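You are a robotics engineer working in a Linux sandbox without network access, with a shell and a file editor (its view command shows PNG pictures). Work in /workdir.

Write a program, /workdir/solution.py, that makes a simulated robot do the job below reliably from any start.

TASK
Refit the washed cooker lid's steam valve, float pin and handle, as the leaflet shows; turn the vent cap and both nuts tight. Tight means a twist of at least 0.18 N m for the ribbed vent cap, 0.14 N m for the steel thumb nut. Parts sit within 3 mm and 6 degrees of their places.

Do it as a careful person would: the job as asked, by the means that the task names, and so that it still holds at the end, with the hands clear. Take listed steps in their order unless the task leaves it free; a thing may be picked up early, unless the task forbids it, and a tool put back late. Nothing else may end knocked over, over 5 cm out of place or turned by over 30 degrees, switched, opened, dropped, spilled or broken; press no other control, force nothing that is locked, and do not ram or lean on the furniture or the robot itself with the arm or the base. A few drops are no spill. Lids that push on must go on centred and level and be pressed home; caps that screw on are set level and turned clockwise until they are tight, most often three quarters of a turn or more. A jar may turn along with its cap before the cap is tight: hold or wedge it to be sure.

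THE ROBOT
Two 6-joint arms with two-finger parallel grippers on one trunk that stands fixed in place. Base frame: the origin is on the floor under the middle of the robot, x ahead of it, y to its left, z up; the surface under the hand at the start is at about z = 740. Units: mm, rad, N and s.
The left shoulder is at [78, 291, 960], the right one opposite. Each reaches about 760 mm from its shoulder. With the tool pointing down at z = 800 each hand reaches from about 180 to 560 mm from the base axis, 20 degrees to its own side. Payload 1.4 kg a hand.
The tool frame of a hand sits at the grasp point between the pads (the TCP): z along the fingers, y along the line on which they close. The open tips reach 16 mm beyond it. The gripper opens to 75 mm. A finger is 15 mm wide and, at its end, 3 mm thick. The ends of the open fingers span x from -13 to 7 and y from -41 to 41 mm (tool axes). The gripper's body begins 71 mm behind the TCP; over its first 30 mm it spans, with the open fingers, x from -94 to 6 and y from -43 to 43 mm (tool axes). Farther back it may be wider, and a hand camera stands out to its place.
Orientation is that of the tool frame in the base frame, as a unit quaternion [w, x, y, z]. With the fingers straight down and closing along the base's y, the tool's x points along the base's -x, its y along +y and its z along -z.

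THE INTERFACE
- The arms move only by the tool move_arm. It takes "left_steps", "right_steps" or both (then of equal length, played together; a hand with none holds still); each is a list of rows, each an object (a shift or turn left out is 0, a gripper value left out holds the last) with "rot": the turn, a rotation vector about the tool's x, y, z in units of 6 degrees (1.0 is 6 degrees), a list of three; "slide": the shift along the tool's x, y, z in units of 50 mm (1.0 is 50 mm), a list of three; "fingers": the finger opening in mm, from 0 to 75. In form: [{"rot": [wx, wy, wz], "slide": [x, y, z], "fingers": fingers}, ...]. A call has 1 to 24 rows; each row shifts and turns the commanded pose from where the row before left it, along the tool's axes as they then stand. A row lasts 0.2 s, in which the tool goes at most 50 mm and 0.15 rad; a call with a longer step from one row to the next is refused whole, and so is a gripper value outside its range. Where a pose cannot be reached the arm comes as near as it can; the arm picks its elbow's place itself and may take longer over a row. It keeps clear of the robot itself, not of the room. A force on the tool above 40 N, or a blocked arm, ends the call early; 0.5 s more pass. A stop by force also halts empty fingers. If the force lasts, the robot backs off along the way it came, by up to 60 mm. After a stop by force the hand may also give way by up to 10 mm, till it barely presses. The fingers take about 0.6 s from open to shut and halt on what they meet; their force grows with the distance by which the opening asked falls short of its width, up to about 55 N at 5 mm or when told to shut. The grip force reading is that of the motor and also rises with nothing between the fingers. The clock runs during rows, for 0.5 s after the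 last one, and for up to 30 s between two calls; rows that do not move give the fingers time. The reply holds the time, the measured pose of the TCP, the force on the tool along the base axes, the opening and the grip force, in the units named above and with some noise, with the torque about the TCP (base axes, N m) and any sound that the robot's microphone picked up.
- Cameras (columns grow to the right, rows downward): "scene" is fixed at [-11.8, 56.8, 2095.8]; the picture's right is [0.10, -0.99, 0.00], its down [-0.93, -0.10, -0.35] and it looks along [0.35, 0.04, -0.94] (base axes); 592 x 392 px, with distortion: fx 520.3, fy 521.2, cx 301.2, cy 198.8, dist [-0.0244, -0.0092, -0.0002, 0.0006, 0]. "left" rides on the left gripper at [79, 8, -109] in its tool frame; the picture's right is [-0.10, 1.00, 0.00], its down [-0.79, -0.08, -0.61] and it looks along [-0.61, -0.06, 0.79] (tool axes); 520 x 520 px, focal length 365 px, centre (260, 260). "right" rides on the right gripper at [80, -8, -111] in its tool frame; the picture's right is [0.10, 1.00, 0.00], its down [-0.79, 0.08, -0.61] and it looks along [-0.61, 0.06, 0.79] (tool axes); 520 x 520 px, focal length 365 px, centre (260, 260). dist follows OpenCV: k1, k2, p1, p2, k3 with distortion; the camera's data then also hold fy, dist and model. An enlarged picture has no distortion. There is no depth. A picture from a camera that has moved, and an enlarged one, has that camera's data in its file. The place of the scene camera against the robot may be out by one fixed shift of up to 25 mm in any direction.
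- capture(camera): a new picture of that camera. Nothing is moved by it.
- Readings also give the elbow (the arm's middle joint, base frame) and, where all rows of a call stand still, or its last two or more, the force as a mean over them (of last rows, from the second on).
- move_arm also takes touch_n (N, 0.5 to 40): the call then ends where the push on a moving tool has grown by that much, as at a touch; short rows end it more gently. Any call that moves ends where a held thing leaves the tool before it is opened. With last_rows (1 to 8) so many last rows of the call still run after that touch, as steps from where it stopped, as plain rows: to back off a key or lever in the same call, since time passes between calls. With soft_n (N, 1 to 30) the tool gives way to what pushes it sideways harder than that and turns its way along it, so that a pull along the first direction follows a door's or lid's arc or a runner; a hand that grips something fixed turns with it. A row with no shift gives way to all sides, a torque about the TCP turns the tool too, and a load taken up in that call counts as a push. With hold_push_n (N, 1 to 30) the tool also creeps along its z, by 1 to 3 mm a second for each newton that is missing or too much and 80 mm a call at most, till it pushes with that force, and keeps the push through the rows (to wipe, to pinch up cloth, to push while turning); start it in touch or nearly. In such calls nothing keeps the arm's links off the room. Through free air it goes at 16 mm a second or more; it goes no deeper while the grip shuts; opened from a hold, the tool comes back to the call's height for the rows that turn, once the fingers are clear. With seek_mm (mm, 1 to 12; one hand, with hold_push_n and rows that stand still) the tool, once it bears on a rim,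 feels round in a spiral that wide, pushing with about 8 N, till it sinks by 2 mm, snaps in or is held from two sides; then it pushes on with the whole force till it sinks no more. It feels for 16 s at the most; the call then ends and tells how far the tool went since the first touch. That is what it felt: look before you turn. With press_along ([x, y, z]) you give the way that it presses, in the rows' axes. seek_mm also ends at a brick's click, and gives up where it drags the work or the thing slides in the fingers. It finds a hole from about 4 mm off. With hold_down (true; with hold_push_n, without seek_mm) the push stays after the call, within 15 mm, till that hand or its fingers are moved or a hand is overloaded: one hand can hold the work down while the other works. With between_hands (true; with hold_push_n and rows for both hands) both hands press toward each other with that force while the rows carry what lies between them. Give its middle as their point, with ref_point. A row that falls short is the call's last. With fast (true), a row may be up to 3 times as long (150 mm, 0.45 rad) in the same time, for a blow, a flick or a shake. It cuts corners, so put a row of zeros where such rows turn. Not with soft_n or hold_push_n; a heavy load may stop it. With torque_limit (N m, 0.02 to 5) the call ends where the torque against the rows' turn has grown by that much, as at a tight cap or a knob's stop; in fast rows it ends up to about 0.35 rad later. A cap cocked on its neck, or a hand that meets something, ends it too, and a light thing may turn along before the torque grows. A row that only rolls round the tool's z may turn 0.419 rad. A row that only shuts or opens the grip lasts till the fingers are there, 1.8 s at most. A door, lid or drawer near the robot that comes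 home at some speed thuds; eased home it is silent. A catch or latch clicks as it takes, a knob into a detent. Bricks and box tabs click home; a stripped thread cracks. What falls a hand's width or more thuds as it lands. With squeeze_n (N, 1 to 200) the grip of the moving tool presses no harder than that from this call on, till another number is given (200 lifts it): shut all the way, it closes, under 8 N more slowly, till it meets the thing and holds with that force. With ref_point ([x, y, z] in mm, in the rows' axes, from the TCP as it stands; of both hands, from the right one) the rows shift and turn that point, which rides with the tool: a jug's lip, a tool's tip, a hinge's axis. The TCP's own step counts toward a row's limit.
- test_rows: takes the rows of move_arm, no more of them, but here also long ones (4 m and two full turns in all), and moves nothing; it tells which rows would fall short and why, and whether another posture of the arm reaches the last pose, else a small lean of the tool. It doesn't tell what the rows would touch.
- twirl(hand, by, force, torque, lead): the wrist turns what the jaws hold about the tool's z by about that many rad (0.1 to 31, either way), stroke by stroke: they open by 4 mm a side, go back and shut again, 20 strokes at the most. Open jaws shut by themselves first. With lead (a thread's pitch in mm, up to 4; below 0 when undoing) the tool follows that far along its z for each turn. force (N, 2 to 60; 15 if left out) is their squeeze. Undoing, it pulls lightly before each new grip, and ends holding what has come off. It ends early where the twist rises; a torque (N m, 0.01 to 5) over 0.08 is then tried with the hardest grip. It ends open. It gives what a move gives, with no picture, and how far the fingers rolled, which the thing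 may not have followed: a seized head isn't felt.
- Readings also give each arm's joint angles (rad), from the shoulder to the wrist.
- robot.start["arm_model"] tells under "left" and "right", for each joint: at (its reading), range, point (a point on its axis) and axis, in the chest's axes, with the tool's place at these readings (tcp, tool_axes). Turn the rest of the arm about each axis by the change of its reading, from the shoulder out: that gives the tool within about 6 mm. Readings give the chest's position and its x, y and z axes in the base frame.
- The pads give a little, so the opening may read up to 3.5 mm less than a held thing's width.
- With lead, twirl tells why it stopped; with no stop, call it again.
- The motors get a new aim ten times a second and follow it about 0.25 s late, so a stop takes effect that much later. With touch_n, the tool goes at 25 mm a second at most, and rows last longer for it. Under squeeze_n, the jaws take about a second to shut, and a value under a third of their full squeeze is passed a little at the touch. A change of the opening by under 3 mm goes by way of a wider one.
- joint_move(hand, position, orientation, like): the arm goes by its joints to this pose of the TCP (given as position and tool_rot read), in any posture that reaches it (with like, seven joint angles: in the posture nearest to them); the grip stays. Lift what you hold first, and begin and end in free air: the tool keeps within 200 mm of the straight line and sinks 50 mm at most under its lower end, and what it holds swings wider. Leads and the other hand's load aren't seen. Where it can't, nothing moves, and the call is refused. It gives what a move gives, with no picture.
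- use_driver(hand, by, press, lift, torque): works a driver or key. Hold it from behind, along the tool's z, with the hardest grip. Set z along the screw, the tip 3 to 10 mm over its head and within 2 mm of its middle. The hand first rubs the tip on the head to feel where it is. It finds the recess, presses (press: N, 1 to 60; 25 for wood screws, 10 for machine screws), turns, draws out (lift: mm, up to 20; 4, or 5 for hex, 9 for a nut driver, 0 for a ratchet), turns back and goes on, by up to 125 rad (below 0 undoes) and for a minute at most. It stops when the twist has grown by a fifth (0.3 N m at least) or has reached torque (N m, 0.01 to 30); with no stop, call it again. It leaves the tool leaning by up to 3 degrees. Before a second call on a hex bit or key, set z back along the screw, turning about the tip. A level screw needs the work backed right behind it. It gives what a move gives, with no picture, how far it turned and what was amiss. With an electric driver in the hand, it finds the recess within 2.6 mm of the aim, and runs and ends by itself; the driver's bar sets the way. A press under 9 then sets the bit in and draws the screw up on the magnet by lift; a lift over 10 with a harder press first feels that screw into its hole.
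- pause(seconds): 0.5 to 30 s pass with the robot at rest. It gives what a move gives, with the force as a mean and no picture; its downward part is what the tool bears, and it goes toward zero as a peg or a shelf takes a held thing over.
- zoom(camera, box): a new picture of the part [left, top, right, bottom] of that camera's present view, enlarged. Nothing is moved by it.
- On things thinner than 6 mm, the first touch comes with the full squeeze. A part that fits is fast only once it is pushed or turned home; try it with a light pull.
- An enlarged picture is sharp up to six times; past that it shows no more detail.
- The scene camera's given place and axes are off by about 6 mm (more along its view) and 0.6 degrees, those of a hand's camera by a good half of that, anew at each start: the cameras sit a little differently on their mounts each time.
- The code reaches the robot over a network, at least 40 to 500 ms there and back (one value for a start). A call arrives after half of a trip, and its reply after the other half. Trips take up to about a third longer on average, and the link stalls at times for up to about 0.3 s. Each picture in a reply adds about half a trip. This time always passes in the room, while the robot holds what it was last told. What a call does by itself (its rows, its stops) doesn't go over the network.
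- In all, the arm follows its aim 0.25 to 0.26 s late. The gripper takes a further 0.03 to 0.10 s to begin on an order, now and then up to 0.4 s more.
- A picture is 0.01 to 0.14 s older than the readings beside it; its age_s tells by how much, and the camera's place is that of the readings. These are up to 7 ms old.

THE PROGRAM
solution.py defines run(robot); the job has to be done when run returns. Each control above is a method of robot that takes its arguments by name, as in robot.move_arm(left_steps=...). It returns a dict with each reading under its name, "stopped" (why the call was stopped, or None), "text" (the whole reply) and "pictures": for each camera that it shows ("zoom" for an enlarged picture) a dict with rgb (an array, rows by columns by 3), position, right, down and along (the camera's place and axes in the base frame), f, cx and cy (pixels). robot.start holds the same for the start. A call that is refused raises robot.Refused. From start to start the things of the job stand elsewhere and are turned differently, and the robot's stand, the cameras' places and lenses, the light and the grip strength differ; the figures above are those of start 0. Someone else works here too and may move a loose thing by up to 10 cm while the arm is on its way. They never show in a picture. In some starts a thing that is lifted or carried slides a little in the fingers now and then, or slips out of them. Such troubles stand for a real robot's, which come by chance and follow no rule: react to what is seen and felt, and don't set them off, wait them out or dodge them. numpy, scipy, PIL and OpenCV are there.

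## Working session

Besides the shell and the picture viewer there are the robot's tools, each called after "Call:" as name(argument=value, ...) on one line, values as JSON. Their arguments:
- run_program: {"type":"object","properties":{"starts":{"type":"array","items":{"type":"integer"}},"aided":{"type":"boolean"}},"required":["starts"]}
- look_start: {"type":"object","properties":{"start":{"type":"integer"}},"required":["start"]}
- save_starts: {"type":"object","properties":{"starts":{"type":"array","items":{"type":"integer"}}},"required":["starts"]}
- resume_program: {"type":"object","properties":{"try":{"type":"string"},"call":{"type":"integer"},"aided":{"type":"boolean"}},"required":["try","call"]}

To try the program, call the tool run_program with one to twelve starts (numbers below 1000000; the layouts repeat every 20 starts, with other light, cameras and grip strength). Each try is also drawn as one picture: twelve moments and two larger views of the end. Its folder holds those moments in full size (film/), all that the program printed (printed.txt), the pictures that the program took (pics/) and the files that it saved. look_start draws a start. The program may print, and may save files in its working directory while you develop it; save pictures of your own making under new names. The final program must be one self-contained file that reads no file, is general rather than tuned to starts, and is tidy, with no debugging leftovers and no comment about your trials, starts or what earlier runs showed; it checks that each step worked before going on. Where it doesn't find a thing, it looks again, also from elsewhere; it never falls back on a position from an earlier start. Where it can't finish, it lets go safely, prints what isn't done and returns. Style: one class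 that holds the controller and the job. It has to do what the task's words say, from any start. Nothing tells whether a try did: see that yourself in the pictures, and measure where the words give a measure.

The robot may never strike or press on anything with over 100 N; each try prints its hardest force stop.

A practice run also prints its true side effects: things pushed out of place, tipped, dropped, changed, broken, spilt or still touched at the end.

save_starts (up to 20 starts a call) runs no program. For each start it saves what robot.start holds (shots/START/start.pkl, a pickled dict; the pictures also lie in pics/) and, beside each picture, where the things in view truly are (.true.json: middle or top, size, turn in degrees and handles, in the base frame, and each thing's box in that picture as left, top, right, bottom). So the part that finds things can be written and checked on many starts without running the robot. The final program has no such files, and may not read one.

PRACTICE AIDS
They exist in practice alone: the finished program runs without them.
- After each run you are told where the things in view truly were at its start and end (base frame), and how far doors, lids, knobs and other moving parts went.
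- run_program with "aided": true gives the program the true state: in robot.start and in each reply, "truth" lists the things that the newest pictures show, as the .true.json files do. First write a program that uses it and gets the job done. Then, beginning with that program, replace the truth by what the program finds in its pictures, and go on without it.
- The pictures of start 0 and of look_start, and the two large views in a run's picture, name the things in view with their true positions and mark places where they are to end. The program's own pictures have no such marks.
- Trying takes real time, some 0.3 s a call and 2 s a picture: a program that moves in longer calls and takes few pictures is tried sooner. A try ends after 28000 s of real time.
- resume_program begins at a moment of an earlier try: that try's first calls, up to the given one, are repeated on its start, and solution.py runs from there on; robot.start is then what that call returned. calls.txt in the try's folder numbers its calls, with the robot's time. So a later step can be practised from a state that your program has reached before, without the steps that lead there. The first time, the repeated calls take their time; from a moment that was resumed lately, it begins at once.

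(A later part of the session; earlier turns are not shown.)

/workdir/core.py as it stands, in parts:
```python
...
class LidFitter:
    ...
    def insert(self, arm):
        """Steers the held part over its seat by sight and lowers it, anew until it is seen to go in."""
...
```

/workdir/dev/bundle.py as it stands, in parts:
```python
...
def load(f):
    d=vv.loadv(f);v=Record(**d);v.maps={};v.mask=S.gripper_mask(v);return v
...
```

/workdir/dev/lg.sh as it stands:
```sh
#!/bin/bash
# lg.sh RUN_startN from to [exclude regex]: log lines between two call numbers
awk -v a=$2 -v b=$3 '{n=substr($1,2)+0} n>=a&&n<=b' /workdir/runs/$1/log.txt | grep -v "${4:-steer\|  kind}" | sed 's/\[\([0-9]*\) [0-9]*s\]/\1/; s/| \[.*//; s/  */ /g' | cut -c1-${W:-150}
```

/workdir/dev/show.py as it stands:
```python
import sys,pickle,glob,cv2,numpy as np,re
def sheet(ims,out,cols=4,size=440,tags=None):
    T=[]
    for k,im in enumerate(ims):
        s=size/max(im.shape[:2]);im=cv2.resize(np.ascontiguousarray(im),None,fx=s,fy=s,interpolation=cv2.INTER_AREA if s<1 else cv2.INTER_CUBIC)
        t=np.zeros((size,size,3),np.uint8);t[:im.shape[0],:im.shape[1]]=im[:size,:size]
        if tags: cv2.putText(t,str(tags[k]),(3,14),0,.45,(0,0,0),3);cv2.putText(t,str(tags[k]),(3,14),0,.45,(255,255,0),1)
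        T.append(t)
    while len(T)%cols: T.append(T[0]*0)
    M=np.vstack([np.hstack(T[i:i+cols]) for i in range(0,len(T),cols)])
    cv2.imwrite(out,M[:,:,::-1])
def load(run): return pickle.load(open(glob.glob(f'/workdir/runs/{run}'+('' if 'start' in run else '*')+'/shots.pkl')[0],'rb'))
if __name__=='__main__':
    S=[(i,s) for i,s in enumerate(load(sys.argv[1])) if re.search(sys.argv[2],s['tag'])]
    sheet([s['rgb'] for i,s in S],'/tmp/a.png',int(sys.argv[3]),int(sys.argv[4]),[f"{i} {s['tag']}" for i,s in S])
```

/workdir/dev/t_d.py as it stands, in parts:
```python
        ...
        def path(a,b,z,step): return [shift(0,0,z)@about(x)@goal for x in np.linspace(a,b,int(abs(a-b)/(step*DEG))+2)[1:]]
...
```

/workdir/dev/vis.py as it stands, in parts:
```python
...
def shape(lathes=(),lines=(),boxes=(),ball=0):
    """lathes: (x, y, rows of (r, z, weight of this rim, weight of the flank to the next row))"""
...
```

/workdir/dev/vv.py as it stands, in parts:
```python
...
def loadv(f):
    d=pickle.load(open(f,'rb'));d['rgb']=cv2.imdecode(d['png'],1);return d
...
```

```bash
cd /workdir && dev/lg.sh 034_start13 325 401 'steer\|kind\| lid'; echo; dev/lg.sh 034_start11 435 470 'steer\|kind\| lid'; echo;  dev/lg.sh 034_start8 760 865 'steer\|kind\| lid'
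```

```text
328 hold vent cap 0.7 [-0.03 0.01 0.02 0.06 -0. -0.06] [11.46 -0.35 22.41]
328 PECK vent cap 0 -4.2 [-0.01 0.03 -0. -0.05 -0.1 3.79] [0.2, -0.4, 3.5]
337 INSPECT vent cap 0.72 249 [ 0.19 -0.07 0. 0.01 0.02 3.92] -0.4
338 STATE 338 vent cap
338 cpu 200
338 STROKE right 127.5 tilt 40 [14.71 0. 19.92]
349 sight vent cap 0.79 [-0. 0.05 0. 0.67 -0.15 -1.48]
354 clamp 50.0 59.8
355 TURN vent cap 60.0 firm 0 False twist 0.11 0.01 [ 0.69 -0.13 2.44] [-6.8, -9.0, 1.0]
358 sight vent cap 0.04 [ 0.09 -0.22 0. -0.88 -0.26 -0.13]
358 SETBACK the vent cap is not to be seen on its thread
361 CALL move_arm stopped: stopped in row 4 (right hand): the force on the tool passed its limit at 40 N (the readings are from after the stop); the c
361 SETBACK the right hand was stopped: stopped in row 4 (right hand): the force on the tool passed its limit at 40 N (the readings are from after the
363 CALL move_arm stopped: stopped in row 4 (right hand): the force on the tool passed its limit at 40 N (the readings are from after the stop); the c
363 SETBACK the right hand was stopped: stopped in row 4 (right hand): the force on the tool passed its limit at 40 N (the readings are from after the
364 STATE 364 vent cap
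364 cpu 202
364 STROKE right 127.5 tilt 40 [14.71 0. 19.92]
371 sight vent cap 0.76 [-0.08 0.04 0. 0.26 0.14 -1.41]
376 clamp 49.4 59.6
377 TURN vent cap 60.0 firm 0 False twist 0.1 0.02 [0.28 0.16 2.51] [-6.0, -7.2, -0.7]
380 sight vent cap 0.04 [-0.08 0.09 0. 0.29 0.38 0.74]
380 SETBACK the vent cap is not to be seen on its thread
384 STATE 384 vent cap
384 cpu 204
384 STROKE right 127.5 tilt 40 [14.71 0. 19.92]
392 sight vent cap 0.76 [-0.08 -0.01 0. 0.14 0.86 -1.81]
397 clamp 49.5 59.6
398 TURN vent cap 60.0 firm 0 False twist 0.04 -0.01 [0.17 0.88 2.11] [-1.6, -2.3, -0.1]
401 sight vent cap 0.03 [-0.08 0.08 0. 0.19 0.08 0.71]
401 SETBACK the vent cap is not to be seen on its thread
401 Traceback (most recent call last):

436 hold float pin 0.67 [-0.43 0.01 0.16 -0.02 0.08 0.05] [ 5.17 0.46 20.77]
436 PECK float pin 0 -3.4 [ 0.6 -0.24 0. 1.04 1.01 8.74] [1.0, -0.1, 2.0]
446 INSPECT float pin 0.69 82 [-0.84 1.07 0. -0.05 0.08 -0.39] 0.2
447 STATE 447 handle
447 cpu 134
447 PLAN handle right -1.71 relay 12.0 7
451 sight handle 0.82 [ 1.14 1.51 -0. -0.78 -0.51 -3.16]
454 sight handle 0.78 [ 0.11 0.33 -0.04 -0.23 0.4 -0.97]
459 clamp 11.2 56.2
461 hold handle 0.2 [-0.41 1.29 -1.09 0.75 -0.75 -0.34] [ 2.71 -20.64 11.23]
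461 SETBACK the handle is not to be seen in the fingers
466 hold handle 0.2 [-0.63 1.19 -1.27 0.71 -0.69 -0.22] [ 2.67 -20.59 11.35]
466 SETBACK the handle is not to be seen in the fingers

760 clamp 20.7 54.1
761 TURN left nut 405.0 firm 0 False twist 0.02 0.02 [0.02 0.99 4.94] [6.8, -3.2, -1.2]
764 sight left nut 0.86 [ 0.24 -0.74 0. 0.02 0.08 0.28]
767 clamp 20.3 54.1
768 TURN left nut 495.0 firm 0 False twist 0.05 0.02 [0.04 1.07 5.22] [-3.4, 1.7, -0.3]
771 sight left nut 0.87 [ 0.19 -0.31 0. 0.03 -0.06 -0.88]
776 clamp 20.8 54.0
777 TURN left nut 585.0 firm 0 False twist 0.0 0.02 [0.07 1.01 4.34] [-2.5, 0.0, 0.1]
780 sight left nut 0.86 [ 0.23 -0.36 0. -0.49 -0.71 -0.29]
785 clamp 20.1 53.8
786 TURN left nut 675.0 firm 0 False twist 0.06 0.02 [-0.41 0.3 4.05] [-4.3, 1.7, -0.3]
789 sight left nut 0.87 [ 0.23 -0.65 0. -0.07 0.16 0.06]
794 clamp 20.8 54.0
795 TURN left nut 765.0 firm 0 False twist 0.02 0.02 [-0.48 0.46 4.11] [-1.8, 0.4, -0.1]
798 sight left nut 0.86 [ 0.14 -0.28 0. 0.35 -0.55 -0.15]
801 clamp 20.2 54.3
802 TURN left nut 855.0 firm 0 False twist 0.07 0.02 [-0.13 -0.09 3.97] [-3.6, 1.1, 0.3]
805 sight left nut 0.87 [ 0.23 -0.58 0. 0.13 0.1 -0.42]
810 clamp 21.0 54.0
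811 TURN left nut 945.0 firm 0 False twist 0.04 0.02 [0. 0.01 3.54] [-3.8, 1.0, 0.0]
814 sight left nut 0.86 [ 0.34 -1.06 0. 0.09 -0.35 -0.3 ]
817 clamp 20.1 54.6
818 TURN left nut 1035.0 firm 0 False twist 0.06 0.02 [ 0.1 -0.34 3.24] [-4.2, 1.3, 0.7]
821 sight left nut 0.83 [ 0.08 -0.58 0. 1.59 3.11 -0.35]
826 clamp 17.3 53.7
827 TURN left nut 1125.0 firm 0 False twist 0.0 0.02 [1.69 2.77 2.89] [-7.5, 4.3, 3.1]
830 sight left nut 0.86 [ 0.1 -1.05 0. 1.64 1.53 -0.08]
835 clamp 0.0 41.3
835 SETBACK the fingers missed the left nut
839 STATE 839 left nut
839 cpu 195
839 STROKE left 90.0 tilt 55 [ 8.6 0. 14.02]
847 sight left nut 0.76 [-0.07 -0.09 0. 1.58 1.45 -3.32]
855 clamp 20.3 53.8
856 TURN left nut 45.0 firm 0 False twist 0.07 0.04 [1.5 1.84 2.7 ] [1.3, -0.6, 1.5]
859 sight left nut 0.84 [ 0.02 -0.49 0. 1.05 2.07 -0.4 ]
864 clamp 0.0 41.7
864 SETBACK the fingers missed the left nut
```

```bash
cd /workdir && python3 dev/vv.py '034_start9:441,446,451+034_start13:349,358+034_start11:454,461+034_start8:814,821,830,847,859' 4 400; cp /tmp/a.png /tmp/b.png; python3 - <<'E'
import cv2,glob,numpy as np
ims=[]
for r,k in (('9',-1),('13',-1),('11',-1),('8',-1)):
    f=sorted(glob.glob(f'/workdir/runs/034_start{r}/film/*.png'))[k];im=cv2.imread(f);ims.append(cv2.resize(im,(800,int(800*im.shape[0]/im.shape[1]))))
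h=min(i.shape[0] for i in ims);ims=[i[:h] for i in ims]
cv2.imwrite('/tmp/a.png',np.vstack([np.hstack(ims[:2]),np.hstack(ims[2:])]))
E
```

```text
(no output)
```

View /tmp/b.png

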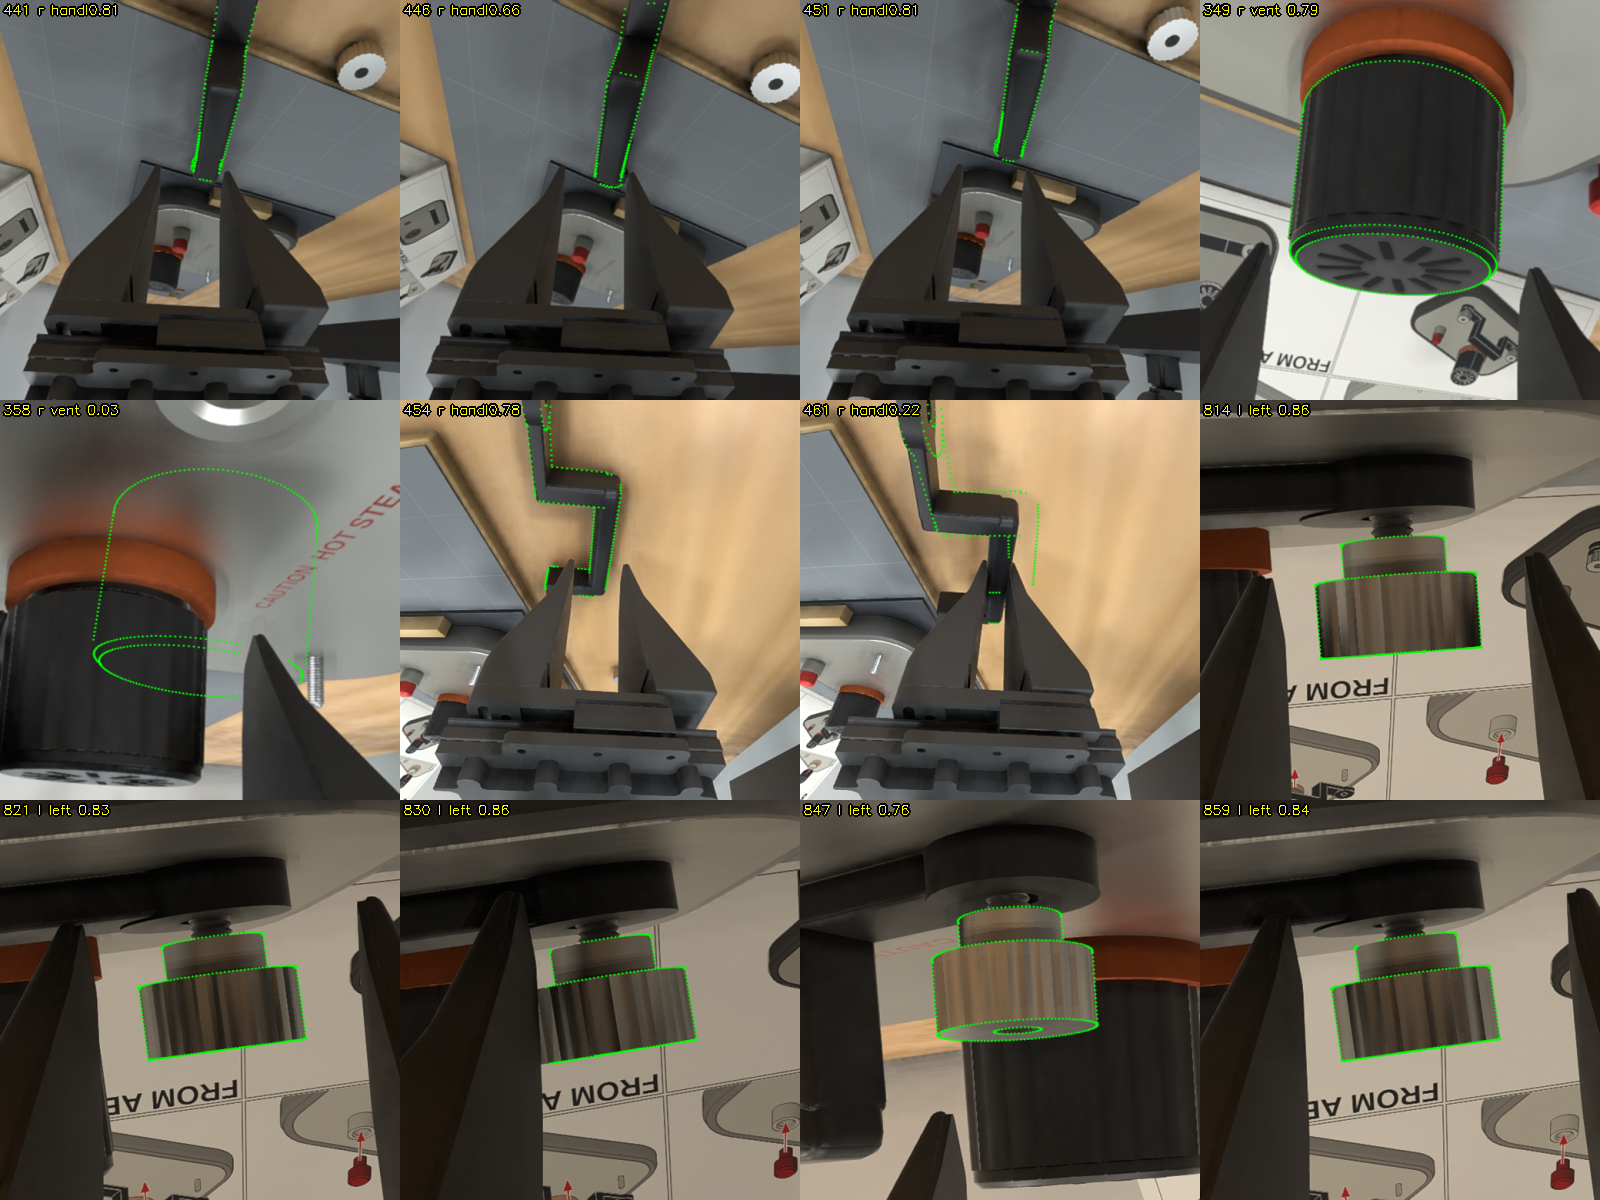

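View /tmp/a.png

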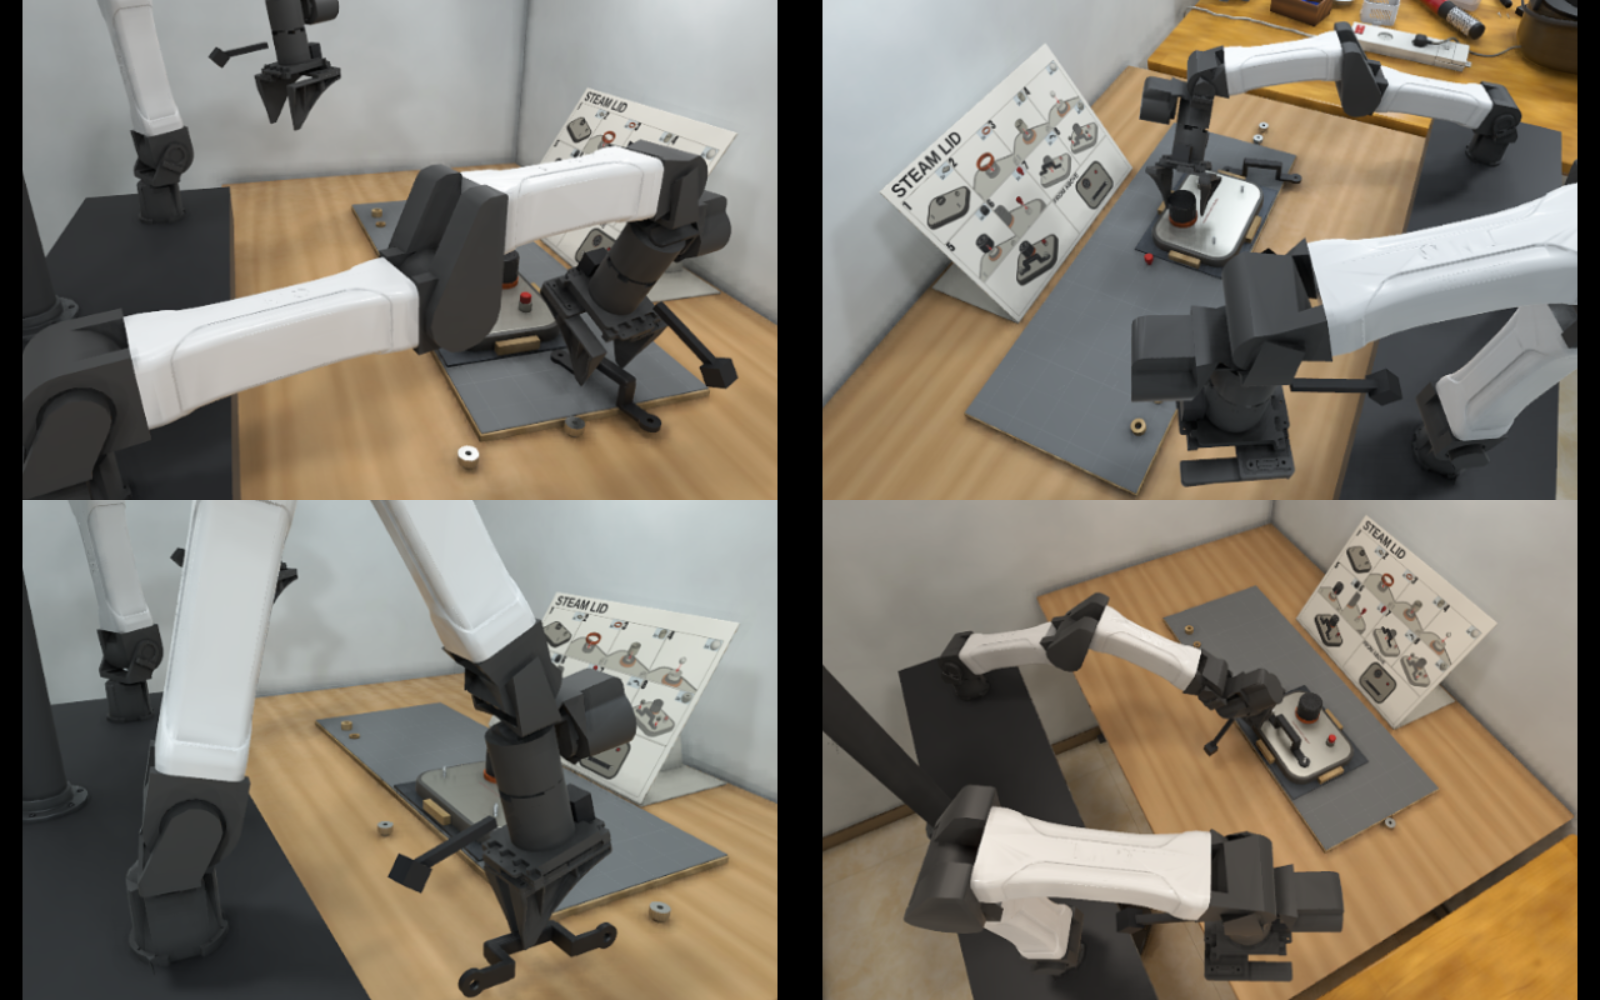

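```bash
cd /workdir && python3 - <<'E'
import sys;sys.path.insert(0,'/workdir/dev');sys.path.insert(0,'/workdir')
from vv import *
import core
np.set_printoptions(precision=3,suppress=True,linewidth=200)
for n,ids in ((9,(441,446,451)),(13,(349,358,380)),(8,(814,821,830,847,859))):
  st=pickle.load(open(sorted(glob.glob(f'/workdir/runs/034_start{n}/state_*'))[-1],'rb'))
  for a in st['arms']: print(n,a.name,'err',a.errors[:6],'sag',a.sag)
  for i in ids:
    d=loadv(f'/workdir/runs/034_start{n}/v/{i:04d}.pkl');print(n,i,d['tool'][:3,3].round(1),'mine',d['joints'],'read',d['reply'][d['arm']+'_joint angles'],d['reply'][d['arm']+'_contact_force'])
E
dev/lg.sh 034_start8 810 835 kind; dev/lg.sh 034_start13 349 358 kind; python3 -c "
import pickle;s=pickle.load(open('shots/0/start.pkl','rb'));print([j['range'] for j in s['arm_model']['right']['joints']] if 'joints' in s['arm_model']['right'] else s['arm_model']['right'])"
```

```text
9 left err [-0.     0.001  0.003 -0.006 -0.005 -0.026] sag [ 0.001  0.    -0.    -0.003  0.001  0.   ]
9 right err [ 0.003  0.006 -0.004  0.109 -0.005  0.055] sag [0. 0. 0. 0. 0. 0.]
9 441 [ 590.6 -152.5  835.4] mine [ 0.223  1.178  0.548  1.2    1.138 -1.611] read [0.225, 1.176, 0.0, 0.55, 1.199, 1.138, -1.611] [-7.3, -1.3, -3.0]
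9 446 [ 567.2 -151.9  833.1] mine [ 0.264  0.803  1.286  0.663  1.229 -1.58 ] read [0.267, 0.803, 0.0, 1.288, 0.661, 1.229, -1.58] [4.7, 1.1, 0.1]
9 451 [ 586.2 -141.8  843.4] mine [ 0.243  1.152  0.569  1.195  1.135 -1.592] read [0.241, 1.157, 0.0, 0.559, 1.201, 1.134, -1.593] [-10.4, -2.4, -1.7]
13 left err [ 0.003  0.     0.009  0.017  0.008 -0.008] sag [-0.001 -0.001 -0.001 -0.003 -0.004 -0.002]
13 right err [ 0.007  0.01  -0.005  0.082  0.038 -0.062] sag [-0.001  0.003 -0.005  0.007 -0.002 -0.001]
13 349 [539.8  -1.9 839.4] mine [0.555 0.759 1.438 0.148 1.555 0.1  ] read [0.553, 0.759, 0.0, 1.436, 0.15, 1.557, 0.101] [-2.2, -0.9, -0.2]
13 358 [559.4   2.8 829.9] mine [ 0.415  1.182  0.632  0.919  0.858 -1.129] read [0.412, 1.182, 0.0, 0.63, 0.92, 0.859, -1.129] [-10.1, -3.2, -0.9]
13 380 [552.7   0.6 822.7] mine [ 0.415  1.172  0.676  0.909  0.855 -1.126] read [0.414, 1.175, 0.0, 0.672, 0.911, 0.855, -1.126] [-10.6, -3.7, -0.8]
8 left err [ 0.003 -0.003 -0.002  0.02   0.027 -0.005] sag [-0.019  0.019 -0.007 -0.02   0.     0.017]
8 right err [-0.003  0.003  0.002  0.041 -0.03  -0.002] sag [ 0.002 -0.003 -0.006  0.     0.003 -0.   ]
8 814 [611.5  -9.5 804. ] mine [0.646 1.222 0.82  0.358 2.259 0.645] read [0.648, 1.222, 0.0, 0.819, 0.36, 2.258, 0.646] [-2.7, 1.6, 0.4]
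8 821 [599.   -8.8 798.3] mine [0.658 1.228 0.802 0.435 2.258 0.633] read [0.66, 1.227, 0.0, 0.803, 0.435, 2.258, 0.634] [-7.3, 3.2, 2.4]
8 830 [597.3  -0.6 795.3] mine [0.65  1.226 0.809 0.453 2.264 0.626] read [0.653, 1.225, 0.0, 0.813, 0.449, 2.264, 0.625] [-8.0, 2.2, 3.7]
8 847 [615.6   5.5 825.5] mine [ 0.478  0.949  1.333 -0.136  1.526  0.001] read [0.48, 0.949, 0.0, 1.333, -0.134, 1.525, 0.002] [1.4, -0.8, -0.6]
8 859 [598.6  -5.8 797.2] mine [0.653 1.223 0.811 0.436 2.254 0.631] read [0.656, 1.227, 0.0, 0.805, 0.442, 2.257, 0.632] [-6.6, 2.0, 2.8]
810 clamp 21.0 54.0
811 TURN left nut 945.0 firm 0 False twist 0.04 0.02 [0. 0.01 3.54] [-3.8, 1.0, 0.0]
814 sight left nut 0.86 [ 0.34 -1.06 0. 0.09 -0.35 -0.3 ]
816 steer [-0.04 0.13 0.22 -0. 0.56 -0.91] sag [ 1.09 1.25 3.84 -3.04 -0.23 -0.18]
817 clamp 20.1 54.6
818 TURN left nut 1035.0 firm 0 False twist 0.06 0.02 [ 0.1 -0.34 3.24] [-4.2, 1.3, 0.7]
821 sight left nut 0.83 [ 0.08 -0.58 0. 1.59 3.11 -0.35]
823 steer [-2.18 -2.73 1.31 15.17 3.24 3.53] sag [ 0.79 2.71 1.6 -0.47 0.01 1.76]
824 steer [-2.14 -3.08 1.41 15.42 3.91 3.51] sag [-2.41 5.91 -1.6 -3.67 0.67 4.02]
825 steer [-2.1 -2.92 1.28 15.41 3.52 4.02] sag [-5.61 7.88 0.78 -6.87 3.1 5.52]
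826 clamp 17.3 53.7
827 TURN left nut 1125.0 firm 0 False twist 0.0 0.02 [1.69 2.77 2.89] [-7.5, 4.3, 3.1]
830 sight left nut 0.86 [ 0.1 -1.05 0. 1.64 1.53 -0.08]
832 steer [-3.82 -4.03 0.73 18.2 -3.76 6.8 ] sag [ -8.81 10.68 0.15 -10.07 4.59 6.54]
833 steer [-3.4 -4.07 0.78 18.71 -3.04 7.13] sag [-12.01 11.96 1.6 -13.27 1.39 9.19]
834 steer [-3.58 -4.35 0.98 18.8 -2.74 7.12] sag [-15.21 14.81 -0.15 -16.47 -0.46 10.1 ]
835 clamp 0.0 41.3
835 SETBACK the fingers missed the left nut
349 sight vent cap 0.79 [-0. 0.05 0. 0.67 -0.15 -1.48]
351 steer [-0.07 -0.04 -0.01 0.27 -0.56 -0.31] sag [-0.61 1.85 -3.2 3.2 0.62 0.02]
353 steer [ 0.15 0.17 0.08 -0.11 0.41 0.02] sag [-0.92 1.98 -2.86 2.74 0.88 -0.55]
354 clamp 50.0 59.8
355 TURN vent cap 60.0 firm 0 False twist 0.11 0.01 [ 0.69 -0.13 2.44] [-6.8, -9.0, 1.0]
358 sight vent cap 0.04 [ 0.09 -0.22 0. -0.88 -0.26 -0.13]
358 SETBACK the vent cap is not to be seen on its thread
{'at': [0.74857, 0.25534, 0.0, 1.54462, 1.34076, 1.5708, 0.74683], 'range': [[-2.58309, 3.01942], [-1.53589, 2.05949], [0.0, 0.0], [0.03491, 3.05433], [-1.53589, 1.53589], [0.03491, 3.10669], [-2.05949, 2.05949]], 'point': [[60.0, -300.0, -40.9], [74.6, -286.4, 0.0], [74.6, -286.4, 0.0], [123.5, -241.0, 255.4], [308.3, -69.3, 258.2], [337.3, -42.4, 184.3], [308.4, -69.3, 148.9]], 'axis': [[0.0, 0.0, 1.0], [-0.6806, 0.7326, 0.0], [0.0, 0.0, 0.0], [-0.6806, 0.7326, 0.0], [-0.6806, 0.7326, 0.0], [-0.7326, -0.6806, -0.0009], [0.0007, 0.0006, -1.0]], 'slides': [False, False, False, False, False, False, False], 'tcp': [264.4, -69.3, 17.9], 'tool_axes': [[-1.0, -0.0017, -0.0007], [-0.0017, 1.0, 0.0006], [0.0007, 0.0006, -1.0]]}
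```

```bash
cd /workdir && ls runs/034_start13/pics | tail -5; ls runs/034_start13/pics | wc -l; python3 - <<'E'
import sys,json;sys.path.insert(0,'/workdir/dev');sys.path.insert(0,'/workdir')
from vv import *
import core
np.set_printoptions(precision=2,suppress=True,linewidth=200)
for n,ids in ((9,(441,446,451)),(13,(349,358,380)),(8,(814,821))):
  V=sorted(glob.glob(f'/workdir/runs/034_start{n}/v/*.pkl'));J=sorted(glob.glob(f'/workdir/runs/034_start{n}/pics/*.json'))
  print(len(V),len(J),J[-1][-25:])
  for i in ids:
    d=loadv(f'/workdir/runs/034_start{n}/v/{i:04d}.pkl');c=(d['read']@d['mount'])[:3,3]
    js=[(np.linalg.norm(np.array(json.load(open(j)).get('position',[0,0,0]))-c),j[-18:]) for j in J if 'true' not in j]
    print(n,i,c,sorted(js)[:2])
E
grep 'FOUND handle' runs/034_start9/log.txt; sed -n '354,360p' runs/034_start13/calls.txt
```

```text
426_zoom.png
438_zoom.json
438_zoom.png
448_zoom.json
448_zoom.png
224
117 120 start9/pics/497_zoom.json
9 441 [ 630.99 -260.67  912.51] [(np.float64(0.24136842296729807), 'pics/487_zoom.json'), (np.float64(11.57952240868213), 'pics/497_zoom.json')]
9 446 [ 591.81 -256.62  921.68] [(np.float64(0.5075511068250615), 'pics/492_zoom.json'), (np.float64(36.19495480407443), 'pics/497_zoom.json')]
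9 451 [ 626.91 -251.83  919.89] [(np.float64(0.9240629715365765), 'pics/497_zoom.json'), (np.float64(12.306628253753045), 'pics/487_zoom.json')]
109 112 tart13/pics/448_zoom.json
13 349 [432.83 -63.95 876.72] [(np.float64(0.6450383964983463), 'pics/393_zoom.json'), (np.float64(0.7919131421364101), 'pics/416_zoom.json')]
13 358 [ 585.1  -125.76  865.06] [(np.float64(10.979114284912338), 'pics/403_zoom.json'), (np.float64(17.64940675302283), 'pics/426_zoom.json')]
13 380 [ 579.12 -127.63  857.9 ] [(np.float64(2.6466485866856493), 'pics/403_zoom.json'), (np.float64(8.25541809350625), 'pics/426_zoom.json')]
186 189 start8/pics/985_zoom.json
8 814 [484.63 -43.22 804.33] [(np.float64(0.34080126183439624), 'pics/872_zoom.json'), (np.float64(0.5983586889828201), 'pics/957_zoom.json')]
8 821 [471.53 -40.05 804.29] [(np.float64(0.33647182439211154), 'pics/879_zoom.json'), (np.float64(1.390085871510375), 'pics/975_zoom.json')]
[131 760s] FOUND handle [ 567.13 -147.74  771.9 ] 0.0
354 697.5 s move_arm
355 700.1 s move_arm
356 701.4 s move_arm
357 706.2 s move_arm
358 706.5 s zoom
359 708.7 s move_arm
360 710.3 s move_arm
```

```bash
cd /workdir; ls; wc -l src/*; cat build.sh; cat src/10_head.py src/20_arm.py
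```

```text
build.sh
core.py
dev
kin0.py
mont.py
pics
runs
shots
solution.py
src
start0
  120 src/10_head.py
   49 src/15_things.py
  108 src/17_parts.py
  210 src/20_arm.py
  226 src/30_see.py
  159 src/40_room.py
  141 src/45_search.py
   90 src/50_plan.py
  354 src/60_hand.py
    3 src/90_tail.py
 1460 total
#!/bin/bash
# build.sh [dev tail]: core.py is the program proper; solution.py gets the dev tail if one is named
cd /workdir; cat src/[0-9]*.py > core.py; cp core.py solution.py
[ -n "$1" ] && cat "$1" >> solution.py
python3 -c "import solution" && wc -l core.py
"""Refits the steam valve, the float pin and the handle of a cooker lid.

Each arm calibrates itself on the lid with its hand camera. Parts are found and measured by fitting
their outlines to pictures, steered onto their places by sight, and checked after they are let go.
Poses are 4 x 4 matrices in the base frame; units are mm, rad, N and s.
"""
from contextlib import suppress
from types import SimpleNamespace as Record

import cv2
import numpy as np
from numpy.linalg import inv, norm
from scipy.optimize import least_squares
from scipy.spatial.distance import cdist
from scipy.spatial.transform import Rotation

X, Y, Z = 0, 1, 2
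DEG = np.pi / 180
BOX_EDGES = np.array([np.roll((0, a, b), axis) for axis in (X, Y, Z) for a in (1, -1) for b in (1, -1)])


def unit(v):
    return v / np.maximum(norm(v, axis=-1, keepdims=True), 1e-9)


def spin(axis, angle):
    """The turn about X, Y or Z; an array of angles gives an array of turns."""
    i, j = (axis + 1) % 3, (axis + 2) % 3
    pose = np.tile(np.eye(4), np.shape(angle) + (1, 1))
    pose[..., i, i] = pose[..., j, j] = np.cos(angle)
    pose[..., j, i], pose[..., i, j] = np.sin(angle), -np.sin(angle)
    return pose


def turns(axis, first, end, step):
    """The turns about an axis from first up to end, in steps; all in degrees."""
    return spin(axis, np.arange(first, end, step) * DEG)


def shift(x, y, z):
    pose = np.tile(np.eye(4), np.broadcast(x, y, z).shape + (1, 1))
    pose[..., X, 3], pose[..., Y, 3], pose[..., Z, 3] = x, y, z
    return pose


def frame(axes, origin):
    pose = shift(*origin)
    pose[:3, :3] = axes
    return pose


def apply(pose, points):
    """Carries rows of points by a pose, or by each of an array of poses."""
    return np.atleast_2d(points) @ np.swapaxes(pose[..., :3, :3], -1, -2) + pose[..., None, :3, 3]


def nudge(pose, step):
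    """Turns a pose about its origin by the rotation vector step[:3] and shifts it by step[3:]."""
    return frame(cv2.Rodrigues(np.array(step[:3], float))[0] @ pose[:3, :3], pose[:3, 3] + step[3:])


def offset(pose, goal):
    """The step that nudges pose onto goal."""
    turn = Rotation.from_matrix(goal[..., :3, :3] @ np.swapaxes(pose[..., :3, :3], -1, -2)).as_rotvec()
    return np.concatenate([turn, goal[..., :3, 3] - pose[..., :3, 3]], axis=-1)


def lean(pose):
    """The angle between a pose's z axis and the vertical."""
    return np.arccos(np.clip(pose[..., Z, Z], -1, 1))


def grid(*axes):
    return [a.ravel() for a in np.meshgrid(*axes, indexing='ij')]


def arc(x, y, z, radius, start=0.0, end=2 * np.pi, pieces=48):
    a = np.linspace(start, end, pieces + 1)
    return np.column_stack([x + radius * np.cos(a), y + radius * np.sin(a), np.full(len(a), z)])


def block(low, high, bevel=0.0):
    """A box with its edges along the axes, rounded off with the radius bevel."""
    return Record(pose=shift(*np.add(low, high) / 2), half=np.abs(np.subtract(high, low)) / 2, bevel=bevel, round=False)


def drum(x, y, radius, bottom, top):
    """An upright cylinder."""
    return Record(pose=shift(x, y, (bottom + top) / 2), half=np.array([radius, (top - bottom) / 2]), round=True)


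def hull_points(solids):
    """Points on the rims and corners of these solids."""
    points = []
    for solid in solids:
        if solid.round:
            points += [apply(solid.pose, arc(0, 0, end * solid.half[1], solid.half[0], pieces=24)) for end in (1, -1)]
        else:
            points.append(apply(solid.pose, np.column_stack(grid(*[(-half, half) for half in solid.half]))))
    return np.vstack(points)


def figure(lathes=(), lines=(), blocks=(), ball=0.0):
    """What a thing looks like: turned bodies, weighted edge lines, boxes, a ball.

    A lathe is (x, y, profile), with rows (radius, z, weight of that rim, weight of the flank above).
    """
    lines, turned = [(np.array(line, float), weight) for line, weight in lines], []
    for x, y, profile in lathes:
        profile = np.array(profile, float)
        floor = profile[:, 1].min() - 0.5
        section = np.zeros((int(np.ptp(profile[:, 1]) * 10) + 11, int(profile[:, 0].max() * 10) + 16), np.uint8)
        corners = np.column_stack([np.where(profile[:, 0] > 0, profile[:, 0] + 1, 0), profile[:, 1] - floor])
        cv2.fillPoly(section, [np.round(corners * 10).astype(np.int32)], 1)
        section = cv2.erode(section, np.ones((5, 5), np.uint8))[:, 10:] > 0
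        turned.append(Record(origin=np.array([x, y, 0.0]), profile=profile, floor=floor, section=section))
        lines += [(arc(x, y, z, radius), weight) for radius, z, weight, _ in profile if weight]
    return Record(lathes=turned, lines=lines, blocks=blocks, ball=ball)


class Setback(Exception):
    """A step did not go as planned."""


class LidFitter:
    """The controller and the job."""

    def __init__(self, robot):
        self.robot = robot
        self.reply = robot.start
        self.random = np.random.default_rng(0)
        self.lid = self.lost_at = self.worker = None
        self.parts = part_list()
        self.arms = [Record(name=name, side=side, base=shift(60, 300 * side, robot.start['chest position'][Z]),
                            errors=np.zeros(18), eye_error=np.eye(4), sightings=[], sag=np.zeros(6), held=None, hold=None,
                            joints=np.zeros(6), calibrated=False)
                     for name, side in SIDE.items()]
        self.take(robot.start)
        for arm in self.arms:
            picture = robot.start['pictures'][arm.name]
            arm.aim, arm.mount = arm.read, inv(arm.read) @ self.camera_pose(picture)
            arm.lens = Record(f=picture['f'], centre=np.array([picture['cx'], picture['cy']]), size=len(picture['rgb']))

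    # Kinematics. The readings are off by the arm's errors; poses are true ones unless named otherwise.

    @staticmethod
    def forward(arm, joints):
        """The tool's pose at these joint angles, for an arm without errors."""
        swing, shoulder, elbow, pitch, yaw, roll = np.moveaxis(joints, -1, 0)
        return (arm.base @ spin(Z, -arm.side * swing) @ shift(20, 0, 0) @ spin(Y, shoulder) @ shift(0, 0, UPPER_ARM)
                @ spin(Y, elbow - np.pi / 2) @ shift(*FOREARM) @ spin(Y, pitch) @ shift(WRIST_LINK, 0, 0)
                @ spin(Z, arm.side * (yaw - np.pi / 2)) @ spin(X, -arm.side * roll) @ spin(Y, np.pi / 2)
                @ shift(*WRIST_TO_TCP))

    @staticmethod
    def inverse(arm, pose):
        """The joint angles for this pose of the tool; out of reach, the elbow is straight."""
        wrist = inv(arm.base) @ pose @ inv(shift(*WRIST_TO_TCP)) @ spin(Y, -np.pi / 2)
        swing = np.arctan2(wrist[..., Y, 3], wrist[..., X, 3])
        wrist = spin(Z, -swing) @ wrist
        slope = np.arctan2(-wrist[..., Z, X], wrist[..., X, X])
        yaw = np.arcsin(np.clip(wrist[..., Y, X], -1, 1))
        roll = np.arctan2(-wrist[..., Y, Z], wrist[..., Y, Y])
        out = wrist[..., X, 3] - 20 - WRIST_LINK * np.cos(slope)
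        up = wrist[..., Z, 3] + WRIST_LINK * np.sin(slope)
        fore = norm(FOREARM)
        bend = np.arccos(np.clip((out ** 2 + up ** 2 - UPPER_ARM ** 2 - fore ** 2) / (2 * UPPER_ARM * fore), -1, 1))
        shoulder = np.arctan2(out, up) - np.arctan2(fore * np.sin(bend), UPPER_ARM + fore * np.cos(bend))
        elbow = bend + np.arctan2(FOREARM[Z], FOREARM[X])
        return np.stack([-arm.side * swing, shoulder, elbow, slope - shoulder - elbow + np.pi / 2,
                         np.pi / 2 + arm.side * yaw, -arm.side * roll], axis=-1)

    def true_pose(self, arm, joints, errors=None):
        """Where the tool truly is when the joints read like this."""
        errors = arm.errors if errors is None else errors
        return (nudge(arm.base, errors[12:]) @ inv(arm.base) @ self.forward(arm, joints + errors[:6])
                @ nudge(np.eye(4), errors[6:12]))

    def joints_for(self, arm, pose):
        """What the joints read when the tool truly is at this pose."""
        ideal = arm.base @ inv(nudge(arm.base, arm.errors[12:])) @ pose @ inv(nudge(np.eye(4), arm.errors[6:12]))
        return self.inverse(arm, ideal) - arm.errors[:6]

    def reading_for(self, arm, pose):
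        return self.forward(arm, self.joints_for(arm, pose))

    def tool(self, arm):
        return self.true_pose(arm, arm.joints)

    def leeway(self, arm, poses):
        """How far the joints stay from their stops, the elbow from being straight, the hand from the other arm."""
        joints = self.joints_for(arm, poses)
        room = np.minimum(joints - JOINT_LOW, JOINT_HIGH - joints)
        room[..., 2] -= 0.2 + abs(arm.errors[2])
        return np.minimum(room.min(axis=-1) - 0.06, (arm.side * poses[..., Y, 3] + 260) / 400)

    @staticmethod
    def pointing(heading, tilt):
        """The tool with its fingers level, pointing down and by tilt toward the heading."""
        return spin(Z, heading) @ spin(Y, np.pi - tilt)

    @staticmethod
    def backed(tools, way):
        """The tool drawn back by that way, as nearly straight up as the plane of its fingers allows."""
        up = (0, 0, 1) - tools[..., Z, Y, None] * tools[..., :3, Y] - 0.2 * tools[..., :3, Z]
        return shift(*np.moveaxis(way * unit(up), -1, 0)) @ tools

    @staticmethod
    def bearing(arm, point):
        return np.arctan2(point[..., Y] - arm.base[Y, 3], point[..., X] - arm.base[X, 3])

    # Motion.

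    def take(self, reply):
        self.reply = reply
        for arm in self.arms:
            w, x, y, z = reply[f'{arm.name}_tool_rot']
            arm.read = frame(Rotation.from_quat([x, y, z, w]).as_matrix(), reply[f'{arm.name}_position'])
            motors = self.inverse(arm, arm.read)
            arm.joints = np.clip(arm.joints, motors - GEAR_PLAY, motors + GEAR_PLAY)
            arm.opening = reply[f'{arm.name}_opening']

    def send(self, arm, aims, fingers=None, rest=2, **options):
        """Leads the commanded pose through these aims, a row each. Returns why it stopped, if it did."""
        aims = list(aims) or [arm.aim]
        aims += aims[-1:] * rest
        for first in range(0, len(aims), 24):
            path = np.array([arm.aim, *aims[first:first + 24]])
            rows = [{'rot': (step[:3] / (6 * DEG)).tolist(), 'slide': (step[3:] / 50).tolist()}
                    for step in offset(np.eye(4), inv(path[:-1]) @ path[1:])]
            if fingers is not None and first == 0:
                rows[0]['fingers'] = float(np.clip(fingers, 0, OPEN))
            self.take(self.robot.move_arm(**{f'{arm.name}_steps': rows}, **options))
            arm.aim = arm.read if self.reply['stopped'] else path[-1]
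            if self.reply['stopped']:
                return self.reply['stopped']
        return None

    def reaim(self, arm):
        """Gives the commanded pose outright, since rows are steps whose small errors add up."""
        orientation = np.roll(Rotation.from_matrix(arm.aim[:3, :3]).as_quat(), 1)
        with suppress(self.robot.Refused):
            self.take(self.robot.joint_move(hand=arm.name, position=arm.aim[:3, 3].tolist(), orientation=orientation.tolist(),
                                            like=list(self.reply[f'{arm.name}_joint angles'])))

    def grip(self, arm, opening, **options):
        return self.send(arm, [], opening, **options)

    @staticmethod
    def lengths(steps):
        """How long these steps are; a row takes one of up to 50."""
        return np.maximum(norm(steps[:, 3:], axis=1), 335 * norm(steps[:, :3], axis=1))

    def paced(self, poses, pace):
        """Picks the ends of rows from a finely drawn path, slower at both its ends."""
        way = np.r_[0, np.cumsum(self.lengths(offset(poses[:-1], poses[1:])))]
        rows = int(np.ceil(way[-1] / pace)) + 2
        strides = np.minimum(np.minimum(np.arange(rows), np.arange(rows)[::-1]) + 1, 2)
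        return poses[np.minimum(np.searchsorted(way, np.cumsum(strides) / strides.sum() * way[-1]), len(way) - 1)]

    def travel(self, arm, goal, fingers=None):
        """Takes the hand through free air to a pose, in an arch no higher than the things below call for."""
        start, end = self.inverse(arm, arm.aim), self.joints_for(arm, goal)
        share = np.linspace(0, 1, 601)[:, None]
        across = np.clip(1.3 * share - 0.15, 0, 1)
        arch = np.minimum(1, 4 * np.minimum(share, 1 - share)) * [0, -1, 0, 1, 0, 0]
        opening = max(arm.opening, fingers or 0)
        for height in (0, 0.04, 0.08, 0.12, 0.17, 0.23, 0.3, 0.4):
            path = np.clip(start + across * (end - start) + height * arch, JOINT_LOW, JOINT_HIGH)
            room = self.clearance(self.true_pose(arm, path[::10]), opening, arm.held, arm.hold)
            if room.min() > min(12, room[0] - 1, room[-1] - 1):
                break
        stopped = self.send(arm, self.paced(self.forward(arm, path), 28 if arm.held else 42), fingers, rest=3)
        if stopped:
            raise Setback(f'the {arm.name} arm was stopped on its way: {stopped}')
        self.settle(arm)

    def settle(self, arm):
        self.reaim(arm)
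        for _ in range(5):
            before = arm.read
            self.take(self.robot.pause(seconds=0.5))
            if norm(offset(before, arm.read)[3:]) < 0.6:
                return

    def follow(self, arm, poses, fingers=None, rest=1, **options):
        """Leads the tool through these poses, each joint by as much more as friction holds it back."""
        joints = self.joints_for(arm, np.array(poses))
        steps = np.diff(joints, axis=0, prepend=arm.joints[None])
        lead = FRICTION_LAG * np.clip(steps / 0.002, -1, 1)
        aims = np.vstack([self.inverse(arm, arm.aim), joints + arm.sag + lead])
        ends = self.forward(arm, aims)
        counts = (self.lengths(offset(ends[:-1], ends[1:])) / 45).astype(int) + 2
        rows = [self.forward(arm, np.linspace(one, other, count)[1:]) for one, other, count in zip(aims, aims[1:], counts)]
        stopped = self.send(arm, np.vstack(rows), fingers, rest, **options)
        if stopped and 'torque grew' not in stopped:
            raise Setback(f'the {arm.name} hand was stopped: {stopped}')
        return stopped

    def glide(self, arm, goal, pace=7.0, **options):
        """Takes the tool straight to the goal."""
        start = self.tool(arm)
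        step = offset(start, goal)
        rows = int(max(norm(step[3:]), 200 * norm(step[:3])) / pace) + 1
        return self.follow(arm, [nudge(start, step * (k + 1) / rows) for k in range(rows)], **options)

    def steer(self, arm, goal, across, up, tries=4):
        """Brings the tool through free air to within these distances of the goal, learning how the joints sag."""
        self.reaim(arm)
        for _ in range(tries):
            self.glide(arm, goal)
            miss = offset(self.tool(arm), goal)
            lack = self.joints_for(arm, goal) - arm.joints
            self.log('   steer', miss / self.spread(1, 1), 'sag', arm.sag * 1e3)
            arm.sag = np.clip(arm.sag + 0.4 * np.clip(lack, -0.008, 0.008), -0.025, 0.025)
            if norm(miss[3:5]) < across and abs(miss[5]) < up:
                return True
        return False

    def call_on(self, arm):
        """Clears the way for this arm by parking the other."""
        for other in self.arms:
            if other is not arm:
                self.park(other)
        self.worker = arm

    def park(self, arm):
        if np.abs(arm.joints - PARKED).max() > 0.1:
            self.travel(arm, self.true_pose(arm, PARKED))
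```

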